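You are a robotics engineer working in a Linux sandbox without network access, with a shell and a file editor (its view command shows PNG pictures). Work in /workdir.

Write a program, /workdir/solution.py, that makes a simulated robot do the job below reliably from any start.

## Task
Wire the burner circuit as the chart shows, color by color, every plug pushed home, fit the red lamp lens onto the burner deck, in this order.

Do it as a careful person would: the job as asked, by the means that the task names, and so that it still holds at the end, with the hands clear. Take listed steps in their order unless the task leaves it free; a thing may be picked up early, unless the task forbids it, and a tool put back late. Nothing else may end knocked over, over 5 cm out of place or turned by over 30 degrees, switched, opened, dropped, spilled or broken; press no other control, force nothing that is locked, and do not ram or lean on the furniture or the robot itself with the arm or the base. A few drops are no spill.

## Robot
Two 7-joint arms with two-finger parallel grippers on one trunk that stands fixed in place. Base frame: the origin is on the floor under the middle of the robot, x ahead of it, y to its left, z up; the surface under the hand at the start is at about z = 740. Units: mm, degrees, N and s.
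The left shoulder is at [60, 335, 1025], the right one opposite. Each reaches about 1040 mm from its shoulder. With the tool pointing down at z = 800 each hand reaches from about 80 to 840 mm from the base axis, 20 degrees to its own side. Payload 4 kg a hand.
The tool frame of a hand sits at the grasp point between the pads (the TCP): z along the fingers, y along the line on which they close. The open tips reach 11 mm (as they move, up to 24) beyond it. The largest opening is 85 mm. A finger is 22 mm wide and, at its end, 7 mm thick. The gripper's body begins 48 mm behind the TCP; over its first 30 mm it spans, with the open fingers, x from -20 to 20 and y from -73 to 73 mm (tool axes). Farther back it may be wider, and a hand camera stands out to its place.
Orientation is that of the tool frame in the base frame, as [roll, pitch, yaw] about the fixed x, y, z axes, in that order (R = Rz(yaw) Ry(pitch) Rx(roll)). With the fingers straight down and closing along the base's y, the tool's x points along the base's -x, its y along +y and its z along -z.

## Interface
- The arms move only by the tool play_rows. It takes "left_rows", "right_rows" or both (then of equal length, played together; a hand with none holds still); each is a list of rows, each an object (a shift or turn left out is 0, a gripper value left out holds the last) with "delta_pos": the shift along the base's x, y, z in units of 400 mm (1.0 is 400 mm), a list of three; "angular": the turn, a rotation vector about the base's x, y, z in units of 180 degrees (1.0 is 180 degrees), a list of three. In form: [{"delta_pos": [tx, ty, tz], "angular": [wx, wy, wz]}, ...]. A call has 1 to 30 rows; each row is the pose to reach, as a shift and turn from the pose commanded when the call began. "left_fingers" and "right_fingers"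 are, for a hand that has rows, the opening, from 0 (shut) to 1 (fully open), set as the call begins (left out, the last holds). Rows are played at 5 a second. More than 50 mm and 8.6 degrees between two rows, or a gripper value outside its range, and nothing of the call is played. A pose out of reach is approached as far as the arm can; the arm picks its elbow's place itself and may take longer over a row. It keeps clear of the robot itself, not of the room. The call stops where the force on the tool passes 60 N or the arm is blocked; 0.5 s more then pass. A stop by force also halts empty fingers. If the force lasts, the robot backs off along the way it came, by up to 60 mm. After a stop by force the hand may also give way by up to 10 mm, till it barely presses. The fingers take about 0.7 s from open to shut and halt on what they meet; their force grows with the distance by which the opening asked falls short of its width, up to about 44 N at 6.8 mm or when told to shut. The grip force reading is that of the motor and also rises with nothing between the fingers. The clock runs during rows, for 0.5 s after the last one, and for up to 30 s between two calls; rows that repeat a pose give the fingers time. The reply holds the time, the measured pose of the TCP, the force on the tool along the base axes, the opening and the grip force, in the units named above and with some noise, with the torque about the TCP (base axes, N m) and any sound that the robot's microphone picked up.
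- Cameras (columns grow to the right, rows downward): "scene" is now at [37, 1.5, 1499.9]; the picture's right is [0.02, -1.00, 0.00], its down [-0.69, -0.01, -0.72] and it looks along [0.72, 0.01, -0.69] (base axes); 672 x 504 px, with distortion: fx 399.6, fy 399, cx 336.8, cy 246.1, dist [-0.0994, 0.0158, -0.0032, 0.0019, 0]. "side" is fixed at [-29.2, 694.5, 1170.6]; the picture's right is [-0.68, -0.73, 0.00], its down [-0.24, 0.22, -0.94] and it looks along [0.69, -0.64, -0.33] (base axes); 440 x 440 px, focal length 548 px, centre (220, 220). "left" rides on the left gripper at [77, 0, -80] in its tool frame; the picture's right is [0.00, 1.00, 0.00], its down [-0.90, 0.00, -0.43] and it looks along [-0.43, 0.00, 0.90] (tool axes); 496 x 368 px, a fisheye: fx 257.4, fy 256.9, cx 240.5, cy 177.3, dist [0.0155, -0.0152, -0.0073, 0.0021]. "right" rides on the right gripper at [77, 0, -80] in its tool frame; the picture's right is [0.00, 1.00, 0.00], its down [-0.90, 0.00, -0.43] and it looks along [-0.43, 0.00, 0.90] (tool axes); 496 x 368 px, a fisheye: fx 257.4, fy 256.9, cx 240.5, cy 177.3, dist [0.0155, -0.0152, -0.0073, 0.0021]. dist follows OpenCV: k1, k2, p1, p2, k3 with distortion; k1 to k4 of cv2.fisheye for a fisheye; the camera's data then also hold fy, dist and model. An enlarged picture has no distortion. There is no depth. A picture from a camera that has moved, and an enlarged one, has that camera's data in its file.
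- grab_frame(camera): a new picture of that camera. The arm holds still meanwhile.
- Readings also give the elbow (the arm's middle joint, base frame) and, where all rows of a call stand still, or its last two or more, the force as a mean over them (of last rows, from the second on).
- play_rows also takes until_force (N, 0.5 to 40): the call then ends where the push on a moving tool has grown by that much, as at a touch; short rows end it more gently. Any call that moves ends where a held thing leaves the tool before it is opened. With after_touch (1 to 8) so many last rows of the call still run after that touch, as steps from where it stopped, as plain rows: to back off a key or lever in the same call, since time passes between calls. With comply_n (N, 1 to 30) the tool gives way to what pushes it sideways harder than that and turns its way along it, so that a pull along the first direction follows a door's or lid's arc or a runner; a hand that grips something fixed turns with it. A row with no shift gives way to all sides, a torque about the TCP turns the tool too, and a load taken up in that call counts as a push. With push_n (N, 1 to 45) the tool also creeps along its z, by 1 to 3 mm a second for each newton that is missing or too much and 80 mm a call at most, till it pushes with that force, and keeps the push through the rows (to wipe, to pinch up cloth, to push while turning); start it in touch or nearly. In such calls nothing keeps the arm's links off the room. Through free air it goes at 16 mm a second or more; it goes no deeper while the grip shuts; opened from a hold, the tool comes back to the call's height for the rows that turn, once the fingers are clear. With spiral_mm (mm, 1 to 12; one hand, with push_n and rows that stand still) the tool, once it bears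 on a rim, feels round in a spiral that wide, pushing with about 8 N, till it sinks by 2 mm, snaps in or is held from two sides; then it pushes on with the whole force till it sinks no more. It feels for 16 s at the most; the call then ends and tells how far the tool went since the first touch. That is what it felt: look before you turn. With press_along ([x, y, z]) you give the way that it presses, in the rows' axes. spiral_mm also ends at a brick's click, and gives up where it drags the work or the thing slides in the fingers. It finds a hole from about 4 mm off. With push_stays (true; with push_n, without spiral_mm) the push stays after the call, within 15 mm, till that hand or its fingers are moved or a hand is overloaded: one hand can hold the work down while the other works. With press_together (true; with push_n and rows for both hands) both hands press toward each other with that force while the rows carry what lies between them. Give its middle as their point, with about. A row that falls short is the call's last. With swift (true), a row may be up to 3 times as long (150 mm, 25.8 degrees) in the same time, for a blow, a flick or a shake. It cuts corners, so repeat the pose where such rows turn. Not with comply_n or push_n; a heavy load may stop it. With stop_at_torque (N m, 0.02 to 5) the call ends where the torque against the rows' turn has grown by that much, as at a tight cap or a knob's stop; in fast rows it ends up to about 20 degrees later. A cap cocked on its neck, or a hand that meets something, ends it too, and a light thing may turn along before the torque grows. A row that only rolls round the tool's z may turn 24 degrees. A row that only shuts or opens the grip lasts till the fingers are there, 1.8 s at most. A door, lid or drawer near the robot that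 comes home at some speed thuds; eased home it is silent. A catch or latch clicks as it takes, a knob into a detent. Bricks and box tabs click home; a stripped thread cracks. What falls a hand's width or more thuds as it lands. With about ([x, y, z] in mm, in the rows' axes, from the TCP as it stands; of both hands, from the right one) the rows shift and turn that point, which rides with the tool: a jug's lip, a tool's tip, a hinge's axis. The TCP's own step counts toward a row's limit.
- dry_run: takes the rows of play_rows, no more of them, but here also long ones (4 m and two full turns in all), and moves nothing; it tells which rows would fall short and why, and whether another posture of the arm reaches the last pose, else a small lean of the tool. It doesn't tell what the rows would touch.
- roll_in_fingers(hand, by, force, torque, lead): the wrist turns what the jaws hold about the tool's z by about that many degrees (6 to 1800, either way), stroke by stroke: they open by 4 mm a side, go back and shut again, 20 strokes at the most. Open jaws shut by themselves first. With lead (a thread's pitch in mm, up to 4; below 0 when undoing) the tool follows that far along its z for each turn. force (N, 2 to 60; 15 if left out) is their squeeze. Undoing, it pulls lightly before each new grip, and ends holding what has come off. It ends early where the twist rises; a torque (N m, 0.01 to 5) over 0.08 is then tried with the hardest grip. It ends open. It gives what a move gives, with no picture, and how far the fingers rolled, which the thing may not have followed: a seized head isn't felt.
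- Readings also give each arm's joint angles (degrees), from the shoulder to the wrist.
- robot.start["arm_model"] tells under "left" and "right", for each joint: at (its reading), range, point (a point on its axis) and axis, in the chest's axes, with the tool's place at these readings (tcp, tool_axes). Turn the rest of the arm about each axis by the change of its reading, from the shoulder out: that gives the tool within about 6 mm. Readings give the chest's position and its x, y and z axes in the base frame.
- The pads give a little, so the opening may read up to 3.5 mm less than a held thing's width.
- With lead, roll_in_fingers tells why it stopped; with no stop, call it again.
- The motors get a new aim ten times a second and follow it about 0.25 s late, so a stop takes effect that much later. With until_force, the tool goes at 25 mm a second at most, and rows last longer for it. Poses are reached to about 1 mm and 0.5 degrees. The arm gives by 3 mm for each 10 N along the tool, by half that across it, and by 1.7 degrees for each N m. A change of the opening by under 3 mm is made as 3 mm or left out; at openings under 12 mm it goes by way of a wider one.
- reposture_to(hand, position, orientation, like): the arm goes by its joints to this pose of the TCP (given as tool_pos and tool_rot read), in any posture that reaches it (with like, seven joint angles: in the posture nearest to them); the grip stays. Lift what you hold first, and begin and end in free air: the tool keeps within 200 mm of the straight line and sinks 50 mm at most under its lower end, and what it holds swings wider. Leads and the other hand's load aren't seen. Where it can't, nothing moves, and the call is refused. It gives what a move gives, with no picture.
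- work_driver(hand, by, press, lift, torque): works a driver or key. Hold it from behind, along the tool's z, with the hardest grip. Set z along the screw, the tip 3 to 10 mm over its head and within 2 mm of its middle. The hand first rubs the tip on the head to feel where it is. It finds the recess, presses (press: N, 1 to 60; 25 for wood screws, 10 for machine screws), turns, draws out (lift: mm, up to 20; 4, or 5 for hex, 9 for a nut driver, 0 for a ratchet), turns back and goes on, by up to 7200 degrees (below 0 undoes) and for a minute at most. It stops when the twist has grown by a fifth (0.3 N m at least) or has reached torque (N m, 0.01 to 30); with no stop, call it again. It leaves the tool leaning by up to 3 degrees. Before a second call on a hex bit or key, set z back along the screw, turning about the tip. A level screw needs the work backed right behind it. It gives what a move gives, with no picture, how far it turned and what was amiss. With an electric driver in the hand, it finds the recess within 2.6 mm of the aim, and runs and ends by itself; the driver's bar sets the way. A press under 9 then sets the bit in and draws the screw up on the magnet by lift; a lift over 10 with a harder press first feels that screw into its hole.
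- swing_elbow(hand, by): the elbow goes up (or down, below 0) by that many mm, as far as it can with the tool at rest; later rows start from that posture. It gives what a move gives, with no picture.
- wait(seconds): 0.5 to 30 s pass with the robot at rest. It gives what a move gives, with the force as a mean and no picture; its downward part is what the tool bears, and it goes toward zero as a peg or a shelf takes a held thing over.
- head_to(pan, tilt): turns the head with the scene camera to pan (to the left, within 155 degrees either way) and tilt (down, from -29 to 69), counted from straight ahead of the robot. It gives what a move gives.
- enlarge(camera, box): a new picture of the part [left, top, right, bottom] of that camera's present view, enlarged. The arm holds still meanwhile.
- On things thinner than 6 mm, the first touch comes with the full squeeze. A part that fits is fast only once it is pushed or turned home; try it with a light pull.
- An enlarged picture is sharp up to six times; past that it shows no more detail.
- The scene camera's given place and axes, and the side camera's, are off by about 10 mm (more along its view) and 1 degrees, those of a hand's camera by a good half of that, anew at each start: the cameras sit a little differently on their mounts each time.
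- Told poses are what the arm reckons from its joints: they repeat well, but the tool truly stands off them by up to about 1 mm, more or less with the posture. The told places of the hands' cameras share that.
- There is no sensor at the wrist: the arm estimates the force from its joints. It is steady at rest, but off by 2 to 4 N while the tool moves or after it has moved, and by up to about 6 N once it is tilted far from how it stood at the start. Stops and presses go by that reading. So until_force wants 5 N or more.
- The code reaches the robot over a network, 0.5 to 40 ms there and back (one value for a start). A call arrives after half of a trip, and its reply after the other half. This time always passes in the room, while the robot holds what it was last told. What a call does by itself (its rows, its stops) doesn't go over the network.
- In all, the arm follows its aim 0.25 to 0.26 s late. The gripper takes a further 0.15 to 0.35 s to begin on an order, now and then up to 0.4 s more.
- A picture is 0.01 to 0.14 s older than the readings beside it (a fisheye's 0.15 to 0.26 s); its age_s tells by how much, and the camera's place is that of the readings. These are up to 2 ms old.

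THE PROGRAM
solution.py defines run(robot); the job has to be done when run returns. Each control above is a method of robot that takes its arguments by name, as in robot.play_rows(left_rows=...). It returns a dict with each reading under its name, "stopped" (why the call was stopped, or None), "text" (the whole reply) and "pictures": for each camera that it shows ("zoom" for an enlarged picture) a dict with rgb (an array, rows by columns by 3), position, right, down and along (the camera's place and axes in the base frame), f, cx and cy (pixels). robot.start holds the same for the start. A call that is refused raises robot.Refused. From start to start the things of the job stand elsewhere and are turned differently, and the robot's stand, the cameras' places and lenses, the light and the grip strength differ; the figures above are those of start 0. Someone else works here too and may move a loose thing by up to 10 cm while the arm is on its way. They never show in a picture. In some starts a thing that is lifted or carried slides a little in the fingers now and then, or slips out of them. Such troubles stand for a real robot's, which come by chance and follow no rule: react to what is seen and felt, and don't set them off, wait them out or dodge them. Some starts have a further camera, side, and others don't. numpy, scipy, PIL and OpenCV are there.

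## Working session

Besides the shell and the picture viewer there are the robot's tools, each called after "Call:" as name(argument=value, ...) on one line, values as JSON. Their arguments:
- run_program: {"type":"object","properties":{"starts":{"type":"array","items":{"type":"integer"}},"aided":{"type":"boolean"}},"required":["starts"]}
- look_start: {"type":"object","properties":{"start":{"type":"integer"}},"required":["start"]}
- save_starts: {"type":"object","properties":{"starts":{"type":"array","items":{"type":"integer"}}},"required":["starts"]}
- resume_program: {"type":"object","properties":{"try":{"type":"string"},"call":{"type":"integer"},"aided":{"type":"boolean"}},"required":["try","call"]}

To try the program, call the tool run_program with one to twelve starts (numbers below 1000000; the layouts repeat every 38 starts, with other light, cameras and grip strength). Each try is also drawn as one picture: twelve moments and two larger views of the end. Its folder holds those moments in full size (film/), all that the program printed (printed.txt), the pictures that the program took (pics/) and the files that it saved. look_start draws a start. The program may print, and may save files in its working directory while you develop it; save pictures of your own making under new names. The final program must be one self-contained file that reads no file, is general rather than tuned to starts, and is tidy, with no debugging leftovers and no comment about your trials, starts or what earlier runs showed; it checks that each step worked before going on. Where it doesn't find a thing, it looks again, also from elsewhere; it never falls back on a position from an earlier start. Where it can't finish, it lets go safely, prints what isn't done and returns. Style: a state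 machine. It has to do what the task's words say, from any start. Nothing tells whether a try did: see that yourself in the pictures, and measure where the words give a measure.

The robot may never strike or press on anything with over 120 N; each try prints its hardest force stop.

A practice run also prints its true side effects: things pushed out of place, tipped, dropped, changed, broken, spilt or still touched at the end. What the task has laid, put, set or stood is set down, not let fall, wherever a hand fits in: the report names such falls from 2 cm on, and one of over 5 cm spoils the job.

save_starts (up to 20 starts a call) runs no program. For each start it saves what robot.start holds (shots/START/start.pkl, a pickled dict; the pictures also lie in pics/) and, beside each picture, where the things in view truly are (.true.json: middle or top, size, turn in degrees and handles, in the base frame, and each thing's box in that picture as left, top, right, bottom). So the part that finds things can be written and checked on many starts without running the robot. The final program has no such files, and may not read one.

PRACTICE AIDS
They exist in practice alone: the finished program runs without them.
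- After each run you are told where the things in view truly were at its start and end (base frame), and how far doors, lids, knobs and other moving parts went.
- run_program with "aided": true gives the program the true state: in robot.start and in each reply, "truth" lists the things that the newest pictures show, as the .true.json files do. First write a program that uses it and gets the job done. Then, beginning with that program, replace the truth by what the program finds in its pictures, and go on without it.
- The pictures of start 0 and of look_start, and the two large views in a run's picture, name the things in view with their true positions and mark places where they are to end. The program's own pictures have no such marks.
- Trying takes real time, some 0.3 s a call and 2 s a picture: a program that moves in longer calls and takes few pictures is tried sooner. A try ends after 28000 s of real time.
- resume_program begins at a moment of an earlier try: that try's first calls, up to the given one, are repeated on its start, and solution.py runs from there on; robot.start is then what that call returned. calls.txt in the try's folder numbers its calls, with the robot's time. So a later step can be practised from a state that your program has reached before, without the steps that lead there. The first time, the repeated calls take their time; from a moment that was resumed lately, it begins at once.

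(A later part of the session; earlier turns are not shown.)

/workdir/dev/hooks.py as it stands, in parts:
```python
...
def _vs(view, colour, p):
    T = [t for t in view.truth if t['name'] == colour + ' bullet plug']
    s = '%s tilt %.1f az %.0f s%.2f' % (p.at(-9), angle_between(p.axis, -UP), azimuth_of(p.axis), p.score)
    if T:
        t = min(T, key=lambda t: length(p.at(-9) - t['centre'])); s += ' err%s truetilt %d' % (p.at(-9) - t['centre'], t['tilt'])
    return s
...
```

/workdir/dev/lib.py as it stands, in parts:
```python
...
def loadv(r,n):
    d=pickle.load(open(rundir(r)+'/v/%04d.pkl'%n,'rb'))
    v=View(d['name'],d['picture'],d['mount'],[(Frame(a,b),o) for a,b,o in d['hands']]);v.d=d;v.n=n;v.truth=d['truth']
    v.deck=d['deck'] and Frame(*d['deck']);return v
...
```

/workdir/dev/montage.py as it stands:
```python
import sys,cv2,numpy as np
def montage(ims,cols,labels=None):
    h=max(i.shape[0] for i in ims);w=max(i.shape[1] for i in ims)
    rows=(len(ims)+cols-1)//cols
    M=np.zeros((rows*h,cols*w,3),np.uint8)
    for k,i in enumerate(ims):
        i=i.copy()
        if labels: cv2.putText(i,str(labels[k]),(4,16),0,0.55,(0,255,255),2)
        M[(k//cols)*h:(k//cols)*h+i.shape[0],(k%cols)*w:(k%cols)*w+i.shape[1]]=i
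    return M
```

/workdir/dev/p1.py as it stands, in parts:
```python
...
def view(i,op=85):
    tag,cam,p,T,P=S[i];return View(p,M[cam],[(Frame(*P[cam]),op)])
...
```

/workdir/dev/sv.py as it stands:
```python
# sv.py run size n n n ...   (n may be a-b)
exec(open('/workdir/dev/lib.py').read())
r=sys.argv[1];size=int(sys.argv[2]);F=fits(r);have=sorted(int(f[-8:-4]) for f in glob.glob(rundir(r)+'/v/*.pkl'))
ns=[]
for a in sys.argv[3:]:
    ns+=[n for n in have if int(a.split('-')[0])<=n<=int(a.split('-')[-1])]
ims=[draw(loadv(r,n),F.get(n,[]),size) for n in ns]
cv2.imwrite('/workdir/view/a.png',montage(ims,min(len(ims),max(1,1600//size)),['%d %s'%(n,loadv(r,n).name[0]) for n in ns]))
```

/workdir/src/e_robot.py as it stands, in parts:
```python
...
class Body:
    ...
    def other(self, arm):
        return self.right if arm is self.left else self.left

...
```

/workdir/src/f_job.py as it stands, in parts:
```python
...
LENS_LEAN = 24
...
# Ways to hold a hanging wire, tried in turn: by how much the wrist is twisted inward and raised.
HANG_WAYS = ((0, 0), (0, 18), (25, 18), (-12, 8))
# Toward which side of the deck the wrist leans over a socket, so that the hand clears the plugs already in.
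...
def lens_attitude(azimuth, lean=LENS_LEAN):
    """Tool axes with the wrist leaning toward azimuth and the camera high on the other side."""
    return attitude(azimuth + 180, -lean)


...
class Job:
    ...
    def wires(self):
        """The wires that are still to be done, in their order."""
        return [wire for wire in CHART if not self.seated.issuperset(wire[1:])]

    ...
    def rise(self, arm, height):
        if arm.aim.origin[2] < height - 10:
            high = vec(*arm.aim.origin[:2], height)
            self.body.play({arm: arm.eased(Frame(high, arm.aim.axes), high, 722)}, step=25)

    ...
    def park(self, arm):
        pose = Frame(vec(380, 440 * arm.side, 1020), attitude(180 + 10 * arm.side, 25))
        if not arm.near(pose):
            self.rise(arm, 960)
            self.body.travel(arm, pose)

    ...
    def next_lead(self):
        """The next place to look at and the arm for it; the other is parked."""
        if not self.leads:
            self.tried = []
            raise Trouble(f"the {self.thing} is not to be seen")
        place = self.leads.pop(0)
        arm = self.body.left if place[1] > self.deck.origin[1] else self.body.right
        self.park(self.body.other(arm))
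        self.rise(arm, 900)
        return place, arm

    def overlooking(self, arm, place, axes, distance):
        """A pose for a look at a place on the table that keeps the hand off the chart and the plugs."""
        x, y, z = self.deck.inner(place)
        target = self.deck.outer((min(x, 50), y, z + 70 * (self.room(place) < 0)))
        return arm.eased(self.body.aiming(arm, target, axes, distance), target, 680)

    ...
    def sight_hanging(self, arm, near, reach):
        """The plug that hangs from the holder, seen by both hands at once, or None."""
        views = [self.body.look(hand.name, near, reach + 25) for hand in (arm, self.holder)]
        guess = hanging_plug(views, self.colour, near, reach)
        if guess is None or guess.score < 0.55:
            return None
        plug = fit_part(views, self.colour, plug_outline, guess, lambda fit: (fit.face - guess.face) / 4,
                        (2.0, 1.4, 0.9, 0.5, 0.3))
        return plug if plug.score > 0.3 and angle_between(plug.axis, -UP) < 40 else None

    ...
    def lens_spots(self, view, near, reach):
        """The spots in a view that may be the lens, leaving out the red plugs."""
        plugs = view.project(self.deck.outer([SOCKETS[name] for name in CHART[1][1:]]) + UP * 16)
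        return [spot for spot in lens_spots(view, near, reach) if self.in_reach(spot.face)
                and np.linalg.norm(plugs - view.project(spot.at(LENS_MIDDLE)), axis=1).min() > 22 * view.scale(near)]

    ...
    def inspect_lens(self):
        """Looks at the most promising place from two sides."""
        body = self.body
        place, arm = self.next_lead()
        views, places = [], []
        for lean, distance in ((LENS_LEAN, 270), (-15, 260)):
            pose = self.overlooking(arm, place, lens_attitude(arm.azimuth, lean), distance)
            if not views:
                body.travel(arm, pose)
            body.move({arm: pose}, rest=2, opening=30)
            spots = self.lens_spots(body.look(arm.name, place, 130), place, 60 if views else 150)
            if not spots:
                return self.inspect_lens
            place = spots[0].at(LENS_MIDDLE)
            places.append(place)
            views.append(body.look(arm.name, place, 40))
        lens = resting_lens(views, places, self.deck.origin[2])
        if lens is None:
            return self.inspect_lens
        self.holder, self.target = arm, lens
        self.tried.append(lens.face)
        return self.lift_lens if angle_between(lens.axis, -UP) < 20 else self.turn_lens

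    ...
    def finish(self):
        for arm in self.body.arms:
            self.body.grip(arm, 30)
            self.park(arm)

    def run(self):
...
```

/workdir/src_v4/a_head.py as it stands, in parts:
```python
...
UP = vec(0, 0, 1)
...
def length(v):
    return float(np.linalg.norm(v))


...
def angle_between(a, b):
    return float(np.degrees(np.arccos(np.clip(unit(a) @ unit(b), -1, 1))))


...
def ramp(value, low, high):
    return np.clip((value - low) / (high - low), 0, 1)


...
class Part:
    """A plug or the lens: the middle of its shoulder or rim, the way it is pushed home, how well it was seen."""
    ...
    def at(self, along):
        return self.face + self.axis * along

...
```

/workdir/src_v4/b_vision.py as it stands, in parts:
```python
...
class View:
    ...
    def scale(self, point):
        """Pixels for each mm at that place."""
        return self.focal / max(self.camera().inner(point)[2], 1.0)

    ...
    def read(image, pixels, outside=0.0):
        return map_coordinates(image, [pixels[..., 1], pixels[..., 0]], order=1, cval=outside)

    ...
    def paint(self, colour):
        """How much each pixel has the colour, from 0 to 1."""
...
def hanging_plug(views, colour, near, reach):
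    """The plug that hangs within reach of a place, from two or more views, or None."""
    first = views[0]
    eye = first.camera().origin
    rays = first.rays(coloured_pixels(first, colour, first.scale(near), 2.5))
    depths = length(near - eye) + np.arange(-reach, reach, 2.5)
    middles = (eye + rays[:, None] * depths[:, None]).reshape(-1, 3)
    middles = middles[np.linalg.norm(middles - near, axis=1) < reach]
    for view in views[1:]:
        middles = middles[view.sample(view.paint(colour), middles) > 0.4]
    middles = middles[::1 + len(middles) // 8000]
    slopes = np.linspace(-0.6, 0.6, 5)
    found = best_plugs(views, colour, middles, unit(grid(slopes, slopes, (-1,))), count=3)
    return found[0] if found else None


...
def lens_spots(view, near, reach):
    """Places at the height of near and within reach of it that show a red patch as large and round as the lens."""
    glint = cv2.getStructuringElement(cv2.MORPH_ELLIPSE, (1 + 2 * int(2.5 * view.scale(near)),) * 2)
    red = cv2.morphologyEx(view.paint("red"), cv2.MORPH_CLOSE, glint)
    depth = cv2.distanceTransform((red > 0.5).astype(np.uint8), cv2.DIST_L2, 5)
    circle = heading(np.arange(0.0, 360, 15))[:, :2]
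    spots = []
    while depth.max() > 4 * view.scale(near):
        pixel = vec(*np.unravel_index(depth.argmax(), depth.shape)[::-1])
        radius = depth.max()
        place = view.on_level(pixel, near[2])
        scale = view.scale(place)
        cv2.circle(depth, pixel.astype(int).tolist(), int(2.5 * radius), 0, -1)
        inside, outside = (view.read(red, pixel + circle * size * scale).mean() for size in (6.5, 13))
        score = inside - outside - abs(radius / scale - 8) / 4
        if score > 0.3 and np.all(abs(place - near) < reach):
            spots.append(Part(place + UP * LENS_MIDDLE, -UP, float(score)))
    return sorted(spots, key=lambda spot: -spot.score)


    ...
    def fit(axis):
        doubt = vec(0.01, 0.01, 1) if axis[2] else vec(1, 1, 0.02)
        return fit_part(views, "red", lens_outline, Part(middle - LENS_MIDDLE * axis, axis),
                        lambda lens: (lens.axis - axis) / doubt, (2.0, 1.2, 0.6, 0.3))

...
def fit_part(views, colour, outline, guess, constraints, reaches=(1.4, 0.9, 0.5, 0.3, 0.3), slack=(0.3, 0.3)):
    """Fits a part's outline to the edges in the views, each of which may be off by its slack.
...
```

```bash
cd /workdir && grep -n "injected.*black" -B3 -A75 runs/033_start25/log.txt | cut -c1-170 | grep -v " swin " | grep -v "wait" | sed -e 's/truetilt/tt/g' | head -70
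```

```text
47-  #55 86s repo L[ 426.9  177.6 1098.9] F[-1. -1. -1.] w10.6 sw79 q[ -49   50 -126  110   59   78  140]   
48-== catch_plug black after #55
49-  #56 90s play R[416.5  84.8 987.6] F[-2. -2.  1.] w85.1 sw46   
50:!! TROUBLE injected ('black', 'catch_plug', 1, 1, 'holder')
51-  #57 93s play L[ 426.8  177.6 1098.8] F[-1. -1.  0.] w24.3 sw79  {'heard': 'thud'} 
52-  #58 95s play L[ 426.8  177.6 1098.8] F[-1. -0.  1.] w0.0 sw79   
53-!! TROUBLE catch_plug the black plug slipped out
54-== recover black after #58
55-  #59 96s play L[ 426.8  177.6 1098.8] F[-1. -0.  1.] w30.0 sw79   
56-  #60 98s play L[ 369.5  226.3 1142.2] F[ 1. -1. -1.] w30.0 sw90   
57-== find_wire black after #60
58-  #61 100s repo L[ 380.1  440.2 1020.4] F[ 0. -3.  1.] w30.0 sw81 q[ -88   54 -127  125   62   81  118]   
59-  #62 105s repo R[ 379.9 -440.4 1019.6] F[-1. -2.  1.] w85.1 sw81 q[ -88   54 -127  125   62   81  118]   
60-   > lying_plugs 0.2s [65] [452.3 138.4 744.5] tilt 90.0 az 133 s0.90 err[ 0.3 -1.6 -3.5] tt 73 | [500.2 139.4 744.5] tilt 90.0 az 66 s0.88 err[ 1.2  0.4 -1.5] t
61-   > lying_plugs 0.1s [68] [ 468.7 -491.3  744.5] tilt 90.0 az 184 s0.50 err[ -30.3 -630.3   -1.5] tt 90 | [ 457.9 -488.8  744.5] tilt 90.0 az 154 s0.40 err[   5
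62-   > lying_plugs 0.1s [71] [500.2 139.3 744.5] tilt 90.0 az 66 s0.85 err[ 1.2  0.3 -1.5] tt 90 | [452.8 139.5 744.5] tilt 90.0 az 134 s0.77 err[ 0.8 -0.5 -3.5] t
63-== inspect_wire black after #71
64-  #72 116s repo L[454.1 141.  903.9] F[ 0. -0.  1.] w30.0 sw66 q[-18  58 -86  99  59  82  12]   
65-  #73 117s play L[454.1 141.  903.9] F[ 0. -0.  1.] w22.0 sw66   
66-   > lying_plugs 0.1s [74] [452.1 141.6 744.5] tilt 90.0 az 126 s0.92 err[ 0.1  1.6 -3.5] tt 73 | [500.4 140.3 744.5] tilt 90.0 az 69 s0.90 err[ 1.4  1.3 -1.5] t
67-== grasp_wire black after #74
68-  #75 125s repo L[453.6 139.3 903.5] F[ 0. -1.  1.] w22.0 sw78 q[-17  66 -95  99  65  91 151]   
69-  #76 127s play L[453.3 139.4 833.9] F[-0. -2.  0.] w22.0 sw77   
70-  #77 129s play L[453.9 139.  794.6] F[-0. -1.  1.] w22.0 sw77 {'until_force': 10}  
71-   > lying_plugs 0.0s [78] [453.8 137.2 744.5] tilt 90.0 az 125 s0.91 err[ 1.8 -2.8 -3.5] tt 73
72-   > fit_part 0.1s [78] [455.1 134.7 744.6] tilt 89.8 az 124 s0.74 err[ 3.1 -5.3 -3.4] tt 73
73-  #79 130s play L[456.6 131.9 777.4] F[ 1. -0.  1.] w22.0 sw77   
74-  #80 132s play L[456.4 132.3 764.7] F[1. 0. 1.] w22.0 sw77 {'until_force': 8}  
75-  #81 134s play L[456.5 132.5 764.6] F[0. 0. 1.] w10.3 sw77   
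76-== lift_wire black after #81
77-  #82 135s play L[456.2 132.3 815.1] F[ 0.  0. -1.] w10.3 sw77   
79-  #84 140s play L[ 455.9  132.4 1080.5] F[ 0. -0. -1.] w10.3 sw48   
80-  #85 141s play L[ 477.5  132.1 1100. ] F[-1.  0. -1.] w10.3 sw50   
81-  #86 143s repo L[ 431.4  173.7 1101.3] F[0. 0. 0.] w10.3 sw71 q[ -34   45 -111   92   49   93  149]   
82-== catch_plug black after #86
83-  #87 147s play R[416.9  84.  987.8] F[ 0. -3.  1.] w85.1 sw46   
84-   > hanging_plug 0.4s [88, 89] [458.3 120.2 847.6] tilt 6.4 az 104 s1.00 err[-0.7 -0.8 -4.4] tt 6
85-   > fit_part 0.3s [88, 89] [458.3 120.  851.5] tilt 6.0 az 108 s0.90 err[-0.7 -1.  -0.5] tt 6
87-   > hanging_plug 0.1s [91, 92] [458.3 120.2 847.8] tilt 6.0 az 109 s1.00 err[-0.7 -0.8 -4.2] tt 6
88-   > fit_part 0.3s [91, 92] [458.3 120.3 851.6] tilt 6.1 az 109 s0.81 err[-0.7 -0.7 -0.4] tt 6
90-  #94 153s play R[433.8  97.9 881.7] F[-0. -2.  2.] w45.2 sw81   
91-   > hanging_plug 0.1s [95, 96] [458.1 120.5 849.6] tilt 4.9 az 103 s0.99 err[-0.9 -0.5 -2.4] tt 6
92-   > fit_part 0.3s [95, 96] [458.2 120.3 851.6] tilt 6.0 az 110 s0.90 err[-0.8 -0.7 -0.4] tt 6
94-   > hanging_plug 0.1s [98, 99] [458.  120.6 848.8] tilt 5.1 az 104 s1.00 err[-1.  -0.4 -3.2] tt 6
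95-   > fit_part 0.4s [98, 99] [458.2 120.3 851.3] tilt 6.0 az 110 s0.88 err[-0.8 -0.7 -0.7] tt 6
96-  #100 156s play R[451.6 112.  873. ] F[-1. -4.  2.] w31.9 sw82   
97-  #101 158s play R[451.6 111.9 873. ] F[-1. -4.  2.] w10.6 sw82   
98-== change_over black after #101
99-  #102 160s play L[ 431.8  213.3 1001.6] F[ 0. -2.  2.] w10.3 sw73 R[451.5  51.8 963.4] F[-3. -2.  1.] w10.6 sw83   
100-  #103 163s play L[ 477.7  -76.1 1000.4] F[-1.  1.  1.] w10.3 sw60 R[ 477.2 -214.9 1000.4] F[-1. -4.  2.] w10.3 sw99   
102-  #105 166s play L[477.4 -85.2 919.8] F[ 0. -1.  1.] w10.3 sw59 R[ 437.2 -179.4 1101.4] F[ 0. -1.  2.] w10.3 sw51   
103-  #106 168s play L[477.4 -85.3 919.8] F[ 0. -1.  1.] w44.8 sw59   
104-  #107 170s play L[419.6 -36.7 963.7] F[ 2. -2. -1.] w44.8 sw56   
105-== catch_plug black after #107
106-  #108 172s play L[417.1 -93.3 987. ] F[ 1.  1. -2.] w84.7 sw54   
107-   > hanging_plug 0.6s [109, 110] [ 465.3 -129.5  851.9] tilt 11.1 az 127 s0.83 err[ -2.7   3.5 -11.1] tt 28
108-   > fit_part 0.3s [109, 110] [ 467.  -129.5  853.9] tilt 17.5 az 108 s0.38 err[-1.   3.5 -9.1] tt 28
110-   > hanging_plug 0.1s [112, 113] [ 465.1 -130.6  856.1] tilt 11.3 az 138 s0.90 err[-2.9  2.4 -6.9] tt 28
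111-   > fit_part 0.3s [112, 113] [ 467.  -132.2  863.2] tilt 27.8 az 144 s0.69 err[-1.   0.8  0.2] tt 28
113-   > hanging_plug 0.1s [115, 116] [ 464.  -131.   858.6] tilt 13.6 az 146 s0.87 err[-4.   2.  -4.4] tt 28
114-   > fit_part 0.3s [115, 116] [ 467.  -132.3  863.1] tilt 27.8 az 144 s0.69 err[-1.   0.7  0.1] tt 28
116-  #118 179s play L[ 448.6 -116.   897. ] F[-2.  1.  0.] w44.8 sw85   
117-   > hanging_plug 0.1s [119, 120] [ 464.8 -129.7  853.6] tilt 12.7 az 139 s0.88 err[-3.2  3.3 -9.4] tt 28
118-   > fit_part 0.4s [119, 120] [ 463.5 -129.7  852.9] tilt 15.4 az 141 s0.26 err[ -4.5   3.3 -10.1] tt 28
120-   > hanging_plug 0.1s [122, 123] [ 464.8 -129.7  853.5] tilt 12.7 az 138 s0.89 err[-3.2  3.3 -9.5] tt 28
121-   > fit_part 0.3s [122, 123] [ 464.6 -130.6  854.2] tilt 16.1 az 146 s0.26 err[-3.4  2.4 -8.8] tt 28
123-   > hanging_plug 0.1s [125, 126] [ 464.7 -129.7  853.6] tilt 12.9 az 139 s0.89 err[-3.3  3.3 -9.4] tt 28
124-   > fit_part 0.3s [125, 126] [ 464.2 -130.2  853.9] tilt 18.9 az 145 s0.29 err[-3.8  2.8 -9.1] tt 28
125-!! TROUBLE catch_plug the hanging black plug is not to be seen at rest
```

```bash
cd /workdir && grep -n -E "TROUBLE|^== (hang|lay|unplug|give|change|insert)|hanging_plug" runs/033_start25/log.txt | awk 'NR>22' | cut -c1-130 | head -64 | sed -e 's/hanging_plug [0-9.]*s//; s/the hanging.*//' ; python dev/sv.py 033_start25 400 109 110 119 120
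```

```text
154:== hang_wire black after #149
161:   >  [155, 156] [ 458.6 -140.1  865.4] tilt 29.4 az 160 s0.96 err[-1.4 -0.1  1.4] truetilt 28
164:   >  [158, 159] [ 457.7 -140.3  865.2] tilt 30.4 az 162 s1.00 err[-2.3 -0.3  1.2] truetilt 28
168:   >  [162, 163] [ 458.9 -140.   865.6] tilt 28.7 az 159 s0.97 err[-1.1 -0.   1.6] truetilt 28
171:   >  [165, 166] [ 458.8 -139.9  865.6] tilt 28.7 az 158 s0.96 err[-1.2  0.1  1.6] truetilt 28
182:== insert_plug black after #176
195:== insert_plug black after #187
238:   >  [233, 234] [492.7 137.2 841.1] tilt 5.6 az 89 s1.00 err[-0.3  0.2 -2.9] truetilt 7
241:   >  [236, 237] [493.  137.4 840.8] tilt 6.5 az 96 s1.00 err[-0.   0.4 -3.2] truetilt 7
245:   >  [240, 241] [493.4 136.9 842.2] tilt 5.5 az 72 s1.00 err[ 0.4 -0.1 -1.8] truetilt 7
248:   >  [243, 244] [493.5 137.  842.5] tilt 5.5 az 74 s1.00 err[ 0.5 -0.  -1.5] truetilt 7
252:== change_over red after #246
261:   >  [254, 255] [ 460.9 -134.9  875.2] tilt 12.6 az 111 s1.00 err[-1.1  0.1 -2.8] truetilt 13
264:   >  [257, 258] [ 459.8 -134.9  880. ] tilt 15.1 az 119 s1.00 err[-2.2  0.1  2. ] truetilt 13
267:   >  [260, 261] [ 460.2 -135.6  877.6] tilt 14.8 az 119 s1.00 err[-1.8 -0.6  0.6] truetilt 13
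270:   >  [263, 264] [ 461.3 -135.9  875.8] tilt 12.5 az 114 s1.00 err[-0.7 -0.9 -1.2] truetilt 13
281:== insert_plug red after #274
296:== insert_plug red after #287
300:!! TROUBLE injected ('red', 'insert_plug', 2, 3, 'right')
303:!! TROUBLE insert_plug the red plug slipped out
307:== unplug red after #294
318:== hang_wire red after #304
325:   >  [310, 311] [397.2 175.1 880.1] tilt 40.0 az 267 s1.00 err[-1.8 -1.9  0.1] truetilt 41
328:   >  [313, 314] [398.6 174.8 880.5] tilt 39.1 az 267 s1.00 err[-1.4 -1.2  1.5] truetilt 41
331:   >  [316, 317] [399.2 173.6 879.5] tilt 38.4 az 267 s1.00 err[-1.8 -2.4  1.5] truetilt 41
333:!! TROUBLE catch_plug 
335:== hang_wire red after #317
341:   >  [322, 323] [407.6 168.6 879.3] tilt 39.3 az 269 s0.99 err[-1.4 -1.4  2.3] truetilt 41
344:   >  [325, 326] [408.8 168.3 877.3] tilt 39.5 az 270 s1.00 err[-0.2 -0.7  0.3] truetilt 41
347:   >  [328, 329] [408.1 167.1 878.4] tilt 39.5 az 271 s1.00 err[-1.9 -1.9  1.4] truetilt 41
349:!! TROUBLE catch_plug 
351:== hang_wire red after #329
357:   >  [334, 335] [401.7 136.1 875.2] tilt 41.3 az 295 s1.00 err[-0.3 -0.9 -0.8] truetilt 41
360:   >  [337, 338] [401.8 135.3 874.8] tilt 41.3 az 294 s1.00 err[-0.2 -1.7 -1.2] truetilt 41
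363:   >  [340, 341] [401.8 135.3 874.8] tilt 41.3 az 295 s1.00 err[-0.2 -1.7 -1.2] truetilt 41
365:!! TROUBLE catch_plug 
367:== hang_wire red after #341
373:   >  [346, 347] [415.2 180.  874.6] tilt 37.9 az 254 s1.00 err[-1.8 -1.  -0.4] truetilt 41
376:   >  [349, 350] [415.3 180.  874.7] tilt 37.7 az 254 s1.00 err[-1.7 -1.  -0.3] truetilt 41
379:   >  [352, 353] [415.1 179.9 874.6] tilt 38.0 az 254 s1.00 err[-1.9 -1.1 -0.4] truetilt 41
381:!! TROUBLE catch_plug 
383:== hang_wire red after #353
387:== lay_wire red after #356
420:   >  [392, 393] [440.9 139.8 847.6] tilt 28.9 az 23 s1.00 err[ 0.9 -0.2 -0.4] truetilt 31
423:   >  [395, 396] [441.  139.8 847. ] tilt 28.6 az 26 s1.00 err[ 1.  -0.2 -1. ] truetilt 31
426:   >  [398, 399] [439.2 140.4 848.7] tilt 32.5 az 36 s1.00 err[-0.8  0.4  0.7] truetilt 31
429:   >  [401, 402] [439.8 140.  846.7] tilt 31.0 az 35 s1.00 err[-0.2 -0.  -1.3] truetilt 31
433:== change_over red after #404
442:   >  [412, 413] [ 470.3 -148.2  887. ] tilt 48.4 az 148 s0.97 err[-1.7 -0.2  0. ] truetilt 51
445:   >  [415, 416] [ 471.7 -148.9  886.3] tilt 44.9 az 147 s0.96 err[-0.3 -0.9 -0.7] truetilt 51
448:   >  [418, 419] [ 471.5 -148.7  885.9] tilt 44.4 az 147 s0.97 err[-0.5 -0.7 -1.1] truetilt 51
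450:!! TROUBLE catch_plug 
452:== hang_wire red after #419
458:   >  [424, 425] [ 469.8 -148.4  869.6] tilt 39.7 az 149 s0.92 err[-1.2  0.6 -4.4] truetilt 51
461:   >  [427, 428] [ 470.3 -148.8  870.8] tilt 41.5 az 149 s0.91 err[-0.7  0.2 -3.2] truetilt 51
464:   >  [430, 431] [ 470.1 -148.6  870.9] tilt 42.0 az 149 s0.91 err[-0.9  0.4 -3.1] truetilt 51
466:!! TROUBLE catch_plug 
468:== hang_wire red after #431
474:   >  [436, 437] [ 471.9 -149.8  872.4] tilt 39.1 az 151 s1.00 err[ 0.9 -0.8 -1.6] truetilt 51
477:   >  [439, 440] [ 471.7 -149.8  872.5] tilt 39.2 az 151 s1.00 err[ 0.7 -0.8 -1.5] truetilt 51
480:   >  [442, 443] [ 471.6 -149.8  872.6] tilt 39.2 az 151 s1.00 err[ 0.6 -0.8 -1.4] truetilt 51
482:!! TROUBLE catch_plug 
484:== hang_wire red after #443
490:   >  [448, 449] [ 470.1 -149.4  876.4] tilt 42.5 az 160 s0.91 err[-0.9  0.6 -5.6] truetilt 51
```

View /workdir/view/a.png

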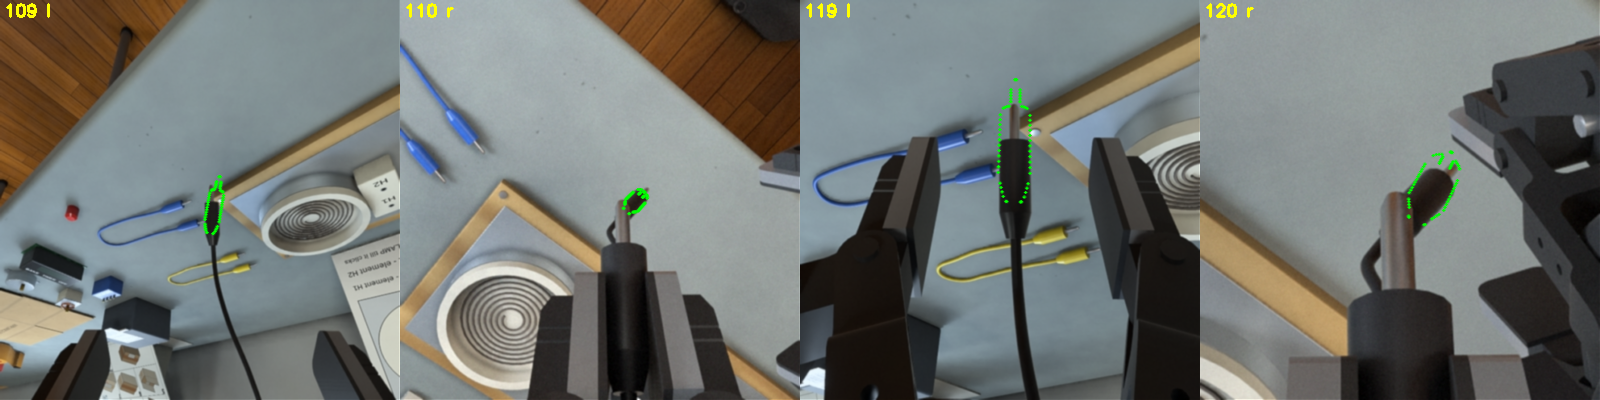

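```bash
cd /workdir && python - <<'E'
p='src/b_vision.py';s=open(p).read()
s=s.replace('''    glint = cv2.getStructuringElement(cv2.MORPH_ELLIPSE, (1 + 2 * int(2.5 * view.scale(near)),) * 2)
    red = cv2.morphologyEx(view.paint("red"), cv2.MORPH_CLOSE, glint)
''','''    def closed(image, radius):
        disc = cv2.getStructuringElement(cv2.MORPH_ELLIPSE, (1 + 2 * int(radius * view.scale(near)),) * 2)
        return cv2.morphologyEx(image, cv2.MORPH_CLOSE, disc)

    glare = closed(view.paint("red"), 9) * ramp(view.rgb[..., 0], 190, 225)
    red = closed(np.maximum(view.paint("red"), glare), 2.5)
''')
s=s.replace("slopes = np.linspace(-0.6, 0.6, 5)","slopes = np.tan(np.radians(np.arange(-45, 46, 15)))")
open(p,'w').write(s)
p='src/f_job.py';s=open(p).read()
s=s.replace("angle_between(plug.axis, -UP) < 40 else None","angle_between(plug.axis, -UP) < 58 else None")
s=s.replace("HANG_WAYS = ((0, 0), (0, 18), (25, 18), (-12, 8))","HANG_WAYS = ((0, 0), (0, 18), (25, 18), (-45, 8))")
s=s.replace('''        """The next place to look at and the arm for it; the other is parked."""''','''        """The next place to look at and the arm for it. Both are parked, so that no way leads through the wires."""''')
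s=s.replace('''        arm = self.body.left if place[1] > self.deck.origin[1] else self.body.right
        self.park(self.body.other(arm))
        self.rise(arm, 900)
        return place, arm
''','''        for arm in self.body.arms:
            self.park(arm)
        return place, self.body.left if place[1] > self.deck.origin[1] else self.body.right
''')
s=s.replace('''        views, places = [], []
        for lean, distance in ((LENS_LEAN, 270), (-15, 260)):
            pose = self.overlooking(arm, place, lens_attitude(arm.azimuth, lean), distance)
''','''        azimuth = arm.azimuth + arm.side * (0, 30, -25)[self.failures["inspect_lens"] % 3]
        views, places = [], []
        for lean, distance in ((LENS_LEAN, 270), (-15, 260)):
            pose = self.overlooking(arm, place, lens_attitude(azimuth, lean), distance)
''')
open(p,'w').write(s)
E
sed -n '/def promise/,/def next_lead/p' src/f_job.py
cat > /tmp/reg.py <<'E'
exec(open('/workdir/dev/lib.py').read())
import re
old={};exec(''.join(open(f).read() for f in sorted(glob.glob('/workdir/src_v4/*.py'))),old)
n=0
for d in sorted(glob.glob('/workdir/runs/029*')+glob.glob('/workdir/runs/033*')+glob.glob('/workdir/runs/030*')):
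    r=d.split('/')[-1]; L=open(d+'/log.txt').read()
    for m in re.findall(r'lens_spots \S+ (\d+)',L)[:25]:
        v=loadv(r,int(m)); p=v.d['point']; a=old['lens_spots'](v,p,330);b=lens_spots(v,p,330);n+=1
        f=lambda S:[(s.face[:2].round().astype(int).tolist(),round(s.score,2)) for s in S if s.score>0.45]
        if len(f(a))!=len(f(b)) or (a and b and abs(a[0].score-b[0].score)>0.1): print(r,m,v.name,f(a),'->',f(b))
print(n)
E
python /tmp/reg.py
```

```text
    def promise(self, part):
        """How well a part was seen, less something for each time that the hand went there in vain."""
        return part.score - 0.3 * sum(length(part.face - place) < 15 for place in self.tried)

    def scan(self, find, height):
        """The places that most likely hold what find(view, middle, reach) looks for, then all the others."""
        body = self.body
        for arm in body.arms:
            self.park(arm)
        found = []
        for place in FAR_LOOKS:
            middle = self.deck.outer((*place, height))
            body.turn_head(middle)
            found += find(body.look("scene", middle, 240), middle, 330)
        likely = [vec(*part.at(-12)[:2], middle[2]) for part in sorted(found, key=self.promise, reverse=True)[:4]]
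        return likely + [self.deck.outer((*place, height)) for place in NEAR_LOOKS]

    def next_lead(self):
029_start22 712 left [] -> [([440, 48], 0.92)]
029_start24 719 left [] -> [([387, 46], 0.91)]
033_start30 793 left [] -> [([481, 56], 0.93)]
033_start30 820 left [] -> [([481, 56], 0.9)]
141
```

```bash
cd /workdir && cat > /tmp/reg2.py <<'E'
exec(open('/workdir/dev/lib.py').read())
import re
old={};exec(''.join(open(f).read() for f in sorted(glob.glob('/workdir/src_v4/*.py'))),old)
res=[]
ds=sorted(glob.glob('/workdir/runs/029*')+glob.glob('/workdir/runs/033_start25'))[int(sys.argv[1])::2]
for d in ds:
    r=d.split('/')[-1]; L=open(d+'/log.txt').read()
    for a,b in re.findall(r'hanging_plug \S+ \[(\d+), (\d+)\]',L)[::2][:30]:
        V=[loadv(r,int(a)),loadv(r,int(b))];c=V[0].d['colour'];p=V[0].d['point']
        reach=95 if V[0].scale(p)<3 else 30
        T=[t for t in V[1].truth+V[0].truth if t['name']==c+' bullet plug']
        t=min(T,key=lambda t:length(p-t['centre']));out=[]
        for hp in (old['hanging_plug'],hanging_plug):
            g=hp(V,c,p,reach)
            if g is None: out+=[99,0];continue
            f=fit_part(V,c,plug_outline,g,lambda fit:(fit.face-g.face)/4,(2.0,1.4,0.9,0.5,0.3))
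            out+=[length(f.at(-9)-t['centre']),f.score]
        res.append(out)
        if max(out[0],out[2])>2.5: print(r,a,c,reach,t['tilt'],np.round(out,2))
R=np.array(res);print(len(R),np.median(R,0),(R[:,[0,2]]>2.5).sum(0))
E
(python /tmp/reg2.py 0 > /tmp/r0 2>&1 &) ; python /tmp/reg2.py 1; sleep 20; cat /tmp/r0
```

```text
029_start20 160 red 95 8 [23.92  0.43 23.92  0.43]
81 [0.77 0.9  0.77 0.9 ] [1 1]
```

```bash
sleep 45; cat /tmp/r0; cd /workdir; grep -n -A8 "hanging_plug.*\[160, 161\]" runs/029_start20/log.txt | cut -c1-140
```

```text
033_start25 109 black 95 28 [9.8  0.38 9.71 0.36]
033_start25 122 black 30 28 [9.75 0.26 9.79 0.33]
033_start25 132 black 95 28 [10.73  0.38 10.73  0.38]
033_start25 145 black 30 28 [6.91 0.19 9.77 0.28]
110 [1.05 0.9  1.05 0.9 ] [4 4]
154:   > hanging_plug 0.2s [160, 161] [468.4 114.1 830.1] tilt 5.5 az 192 s0.88 err[ -6.6 -19.9 -10.9] truetilt 8
155-   > fit_part 0.4s [160, 161] [467.8 113.5 831. ] tilt 11.7 az 182 s0.43 err[ -7.2 -20.5 -10. ] truetilt 8
156-  #162 227s wait L[ 428.1  177.8 1098.7] F[-0. -0. -1.] w10.9 sw80   
157-   > hanging_plug 0.2s [163, 164] [472.1 123.8 844.1] tilt 12.3 az 172 s1.00 err[-0.9  0.8  2.1] truetilt 8
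158-   > fit_part 0.4s [163, 164] [472.6 123.9 842.1] tilt 7.9 az 177 s0.93 err[-0.4  0.9  0.1] truetilt 8
159-  #165 229s wait L[ 428.1  177.8 1098.7] F[-0. -0. -1.] w10.9 sw80   
160-   > hanging_plug 0.2s [166, 167] [475.  119.9 839.7] tilt 7.9 az 188 s1.00 err[-0.  -1.1 -2.3] truetilt 7
161-   > fit_part 0.4s [166, 167] [475.3 120.3 841.6] tilt 7.1 az 186 s0.93 err[ 0.3 -0.7 -0.4] truetilt 7
162-  #168 231s wait L[ 428.1  177.8 1098.7] F[-0. -0. -1.] w10.9 sw80   
```

```bash
cd /workdir && python - <<'E'
p='src/f_job.py';s=open(p).read()
old=s[s.index("        plug = fit_part(views, self.colour, plug_outline, guess, lambda"):s.index("        return plug if plug.score > 0.3 and")]
s=s.replace(old,'''
        def fit(along):
            start = Part(guess.at(along), guess.axis)
            return fit_part(views, self.colour, plug_outline, start, lambda fit: (fit.face - start.face) / 4,
                            (2.0, 1.4, 0.9, 0.5, 0.3))

        plug = fit(0)
        if plug.score < 0.6:
            plug = max([plug, *map(fit, (-9, -5, 5))], key=lambda plug: plug.score)
''')
open(p,'w').write(s)
E
cat > /tmp/reg3.py <<'E'
exec(open('/workdir/dev/lib.py').read())
r='033_start25'
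for a,reach in ((109,95),(119,30),(122,30),(125,30),(132,95),(145,30),(424,95),(448,95)):
    V=[loadv(r,a),loadv(r,a+1)];c=V[0].d['colour'];p=V[0].d['point']
    t=min([t for t in V[1].truth+V[0].truth if t['name']==c+' bullet plug'],key=lambda t:length(p-t['centre']))
    g=hanging_plug(V,c,p,reach);o=[]
    for al in (0,-9,-5,5):
        st=Part(g.at(al),g.axis);f=fit_part(V,c,plug_outline,st,lambda fit:(fit.face-st.face)/4,(2.0,1.4,0.9,0.5,0.3));o.append((round(length(f.at(-9)-t['centre']),1),round(f.score,2)))
    print(a,o)
E
python /tmp/reg3.py
```

```text
109 [(9.7, 0.36), (1.4, 0.36), (1.2, 0.71), (10.1, 0.43)]
119 [(9.6, 0.24), (2.2, 0.21), (1.3, 0.67), (15.4, 0.2)]
122 [(9.8, 0.33), (1.2, 0.69), (1.2, 0.67), (15.6, 0.17)]
125 [(9.7, 0.31), (1.7, 0.24), (1.2, 0.71), (14.9, 0.16)]
132 [(10.7, 0.38), (0.6, 0.88), (0.6, 0.88), (14.3, 0.31)]
145 [(9.8, 0.28), (1.4, 0.14), (2.1, 0.17), (10.2, 0.29)]
424 [(0.8, 0.95), (11.1, 0.36), (6.3, 0.48), (0.8, 0.95)]
448 [(0.8, 0.95), (8.2, 0.43), (0.8, 0.95), (0.9, 0.95)]
```

```bash
cd /workdir && ls && cat build.sh && wc -l src/*.py && cat src/a_head.py
```

```text
build.sh
dev
pics
runs
shots
solution.py
src
src_v1
src_v2
src_v3
src_v4
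start0
view
#!/bin/bash
# build.sh [final|extra.py]
cd /workdir
if [ "$1" = final ]; then cat src/*.py > solution.py; else cat src/*.py dev/hooks.py $1 > solution.py; fi
python -c "import ast;ast.parse(open('solution.py').read())" && python -m pyflakes solution.py 2>/dev/null | head
  148 src/a_head.py
  366 src/b_vision.py
  126 src/c_deck.py
  259 src/e_robot.py
  878 src/f_job.py
 1777 total
"""Wires the burner circuit colour by colour and presses the red lens onto the lamp.

Each wire is lifted by one plug so that the other hangs pin down. The free hand takes that one,
then the hands change parts, so that both plugs end up held the right way for their sockets.
Plugs, sockets, lens and lamp are located by fitting their shapes to enlarged pictures.

Units: mm, degrees, N. Places are in the base frame unless a name says otherwise.
"""
from collections import Counter, namedtuple
from dataclasses import dataclass
from functools import cached_property

import cv2
import numpy as np
from scipy.ndimage import map_coordinates
from scipy.optimize import least_squares
from scipy.spatial import ConvexHull
from scipy.spatial.transform import Rotation

# The chart: colour, socket for the left hand, socket for the right hand.
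CHART = (
    ("black", "supply L1", "switch L1"),
    ("red", "supply L2", "switch L2"),
    ("orange", "switch P", "lamp P"),
    ("yellow", "switch H1", "element H1"),
    ("blue", "switch H2", "element H2"),
)
HUES = {"red": (3, 11), "orange": (27, 9), "yellow": (52, 10), "blue": (220, 18), "wood": (38, 12)}

# The deck, from the middle of its foot: x toward its back, y toward the supply, z up.
SOCKETS = {
    "supply L1": (26, 150, 38.5), "supply L2": (-20, 150, 38.5),
    "switch L1": (0, 86, 42.5), "switch L2": (-34, 86, 42.5), "switch P": (0, 58, 42.5),
    "switch H1": (0, 30, 42.5), "switch H2": (-34, 30, 42.5), "lamp P": (59, 32, 38.5),
    "element H1": (21, -28, 38.5), "element H2": (-13, -28, 38.5),
}
LAMP = (54.5, 70.1, 38.0)
LAMP_HEIGHT = 11.0
DECK_HALF = (95, 195)
TABLE_Z = 740.0
# The corners of the free table round the deck, in the deck's frame.
WORK_AREA = ((-255, -485), (300, 440))

# A plug, along its axis from the shoulder toward the pin.
PIN_LENGTH, PIN_RADIUS, TIP_RADIUS = 13.7, 1.72, 0.9
BODY_LENGTH, BODY_RADIUS = 24.2, 5.4
TAPER_LENGTH, TAIL_RADIUS = 8.0, 3.2

# The lens: distance from its rim and radius there.
LENS_RINGS = ((0.0, 8.0), (14.0, 8.0), (17.0, 5.0))
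LENS_MIDDLE = -8.0

FINGER_TIP = 24.2
FINGER_HALF = 11.0
FULL_OPENING = 85.0


# ---------------------------------------------------------------- geometry

def vec(*values):
    return np.array(values, float)


UP = vec(0, 0, 1)


def unit(v):
    return v / np.linalg.norm(v, axis=-1, keepdims=True)


def length(v):
    return float(np.linalg.norm(v))


def turn(axes, degrees):
    return Rotation.from_euler(axes, degrees, degrees=True).as_matrix()


def spin(rotation_vector):
    return Rotation.from_rotvec(rotation_vector, degrees=True).as_matrix()


def heading(azimuth):
    angle = np.radians(azimuth)
    return np.stack([np.cos(angle), np.sin(angle), np.zeros_like(angle)], -1)


def azimuth_of(v):
    return float(np.degrees(np.arctan2(v[1], v[0])) % 360)


def angle_between(a, b):
    return float(np.degrees(np.arccos(np.clip(unit(a) @ unit(b), -1, 1))))


def align(a, b):
    """The smallest rotation that takes direction a to direction b."""
    axis = np.cross(a, b)
    return np.eye(3) if length(axis) < 1e-9 else spin(unit(axis) * angle_between(a, b))


def crosswise(direction):
    """Two unit vectors at right angles to a direction and to each other."""
    return np.linalg.svd(direction[None])[2][1:]


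def attitude(azimuth, lean=0.0):
    """Tool axes with the fingers down, the camera toward azimuth and the wrist leaning that way."""
    return turn("z", azimuth - 180) @ turn("y", -lean) @ np.diag([-1.0, 1.0, -1.0])


def grid(*axes):
    return np.stack(np.meshgrid(*axes, indexing="ij"), -1).reshape(-1, len(axes)).astype(float)


def ramp(value, low, high):
    return np.clip((value - low) / (high - low), 0, 1)


@dataclass
class Frame:
    """A place and three axes (columns)."""
    origin: np.ndarray
    axes: np.ndarray

    def outer(self, local):
        return np.asarray(local, float) @ self.axes.T + self.origin

    def inner(self, point):
        return (np.asarray(point, float) - self.origin) @ self.axes


@dataclass
class Part:
    """A plug or the lens: the middle of its shoulder or rim, the way it is pushed home, how well it was seen."""
    face: np.ndarray
    axis: np.ndarray
    score: float = 0.0

    def at(self, along):
        return self.face + self.axis * along

    def into(self, frame):
        return Part(frame.inner(self.face), self.axis @ frame.axes, self.score)

    def out_of(self, frame):
        return Part(frame.outer(self.face), frame.axes @ self.axis, self.score)
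```

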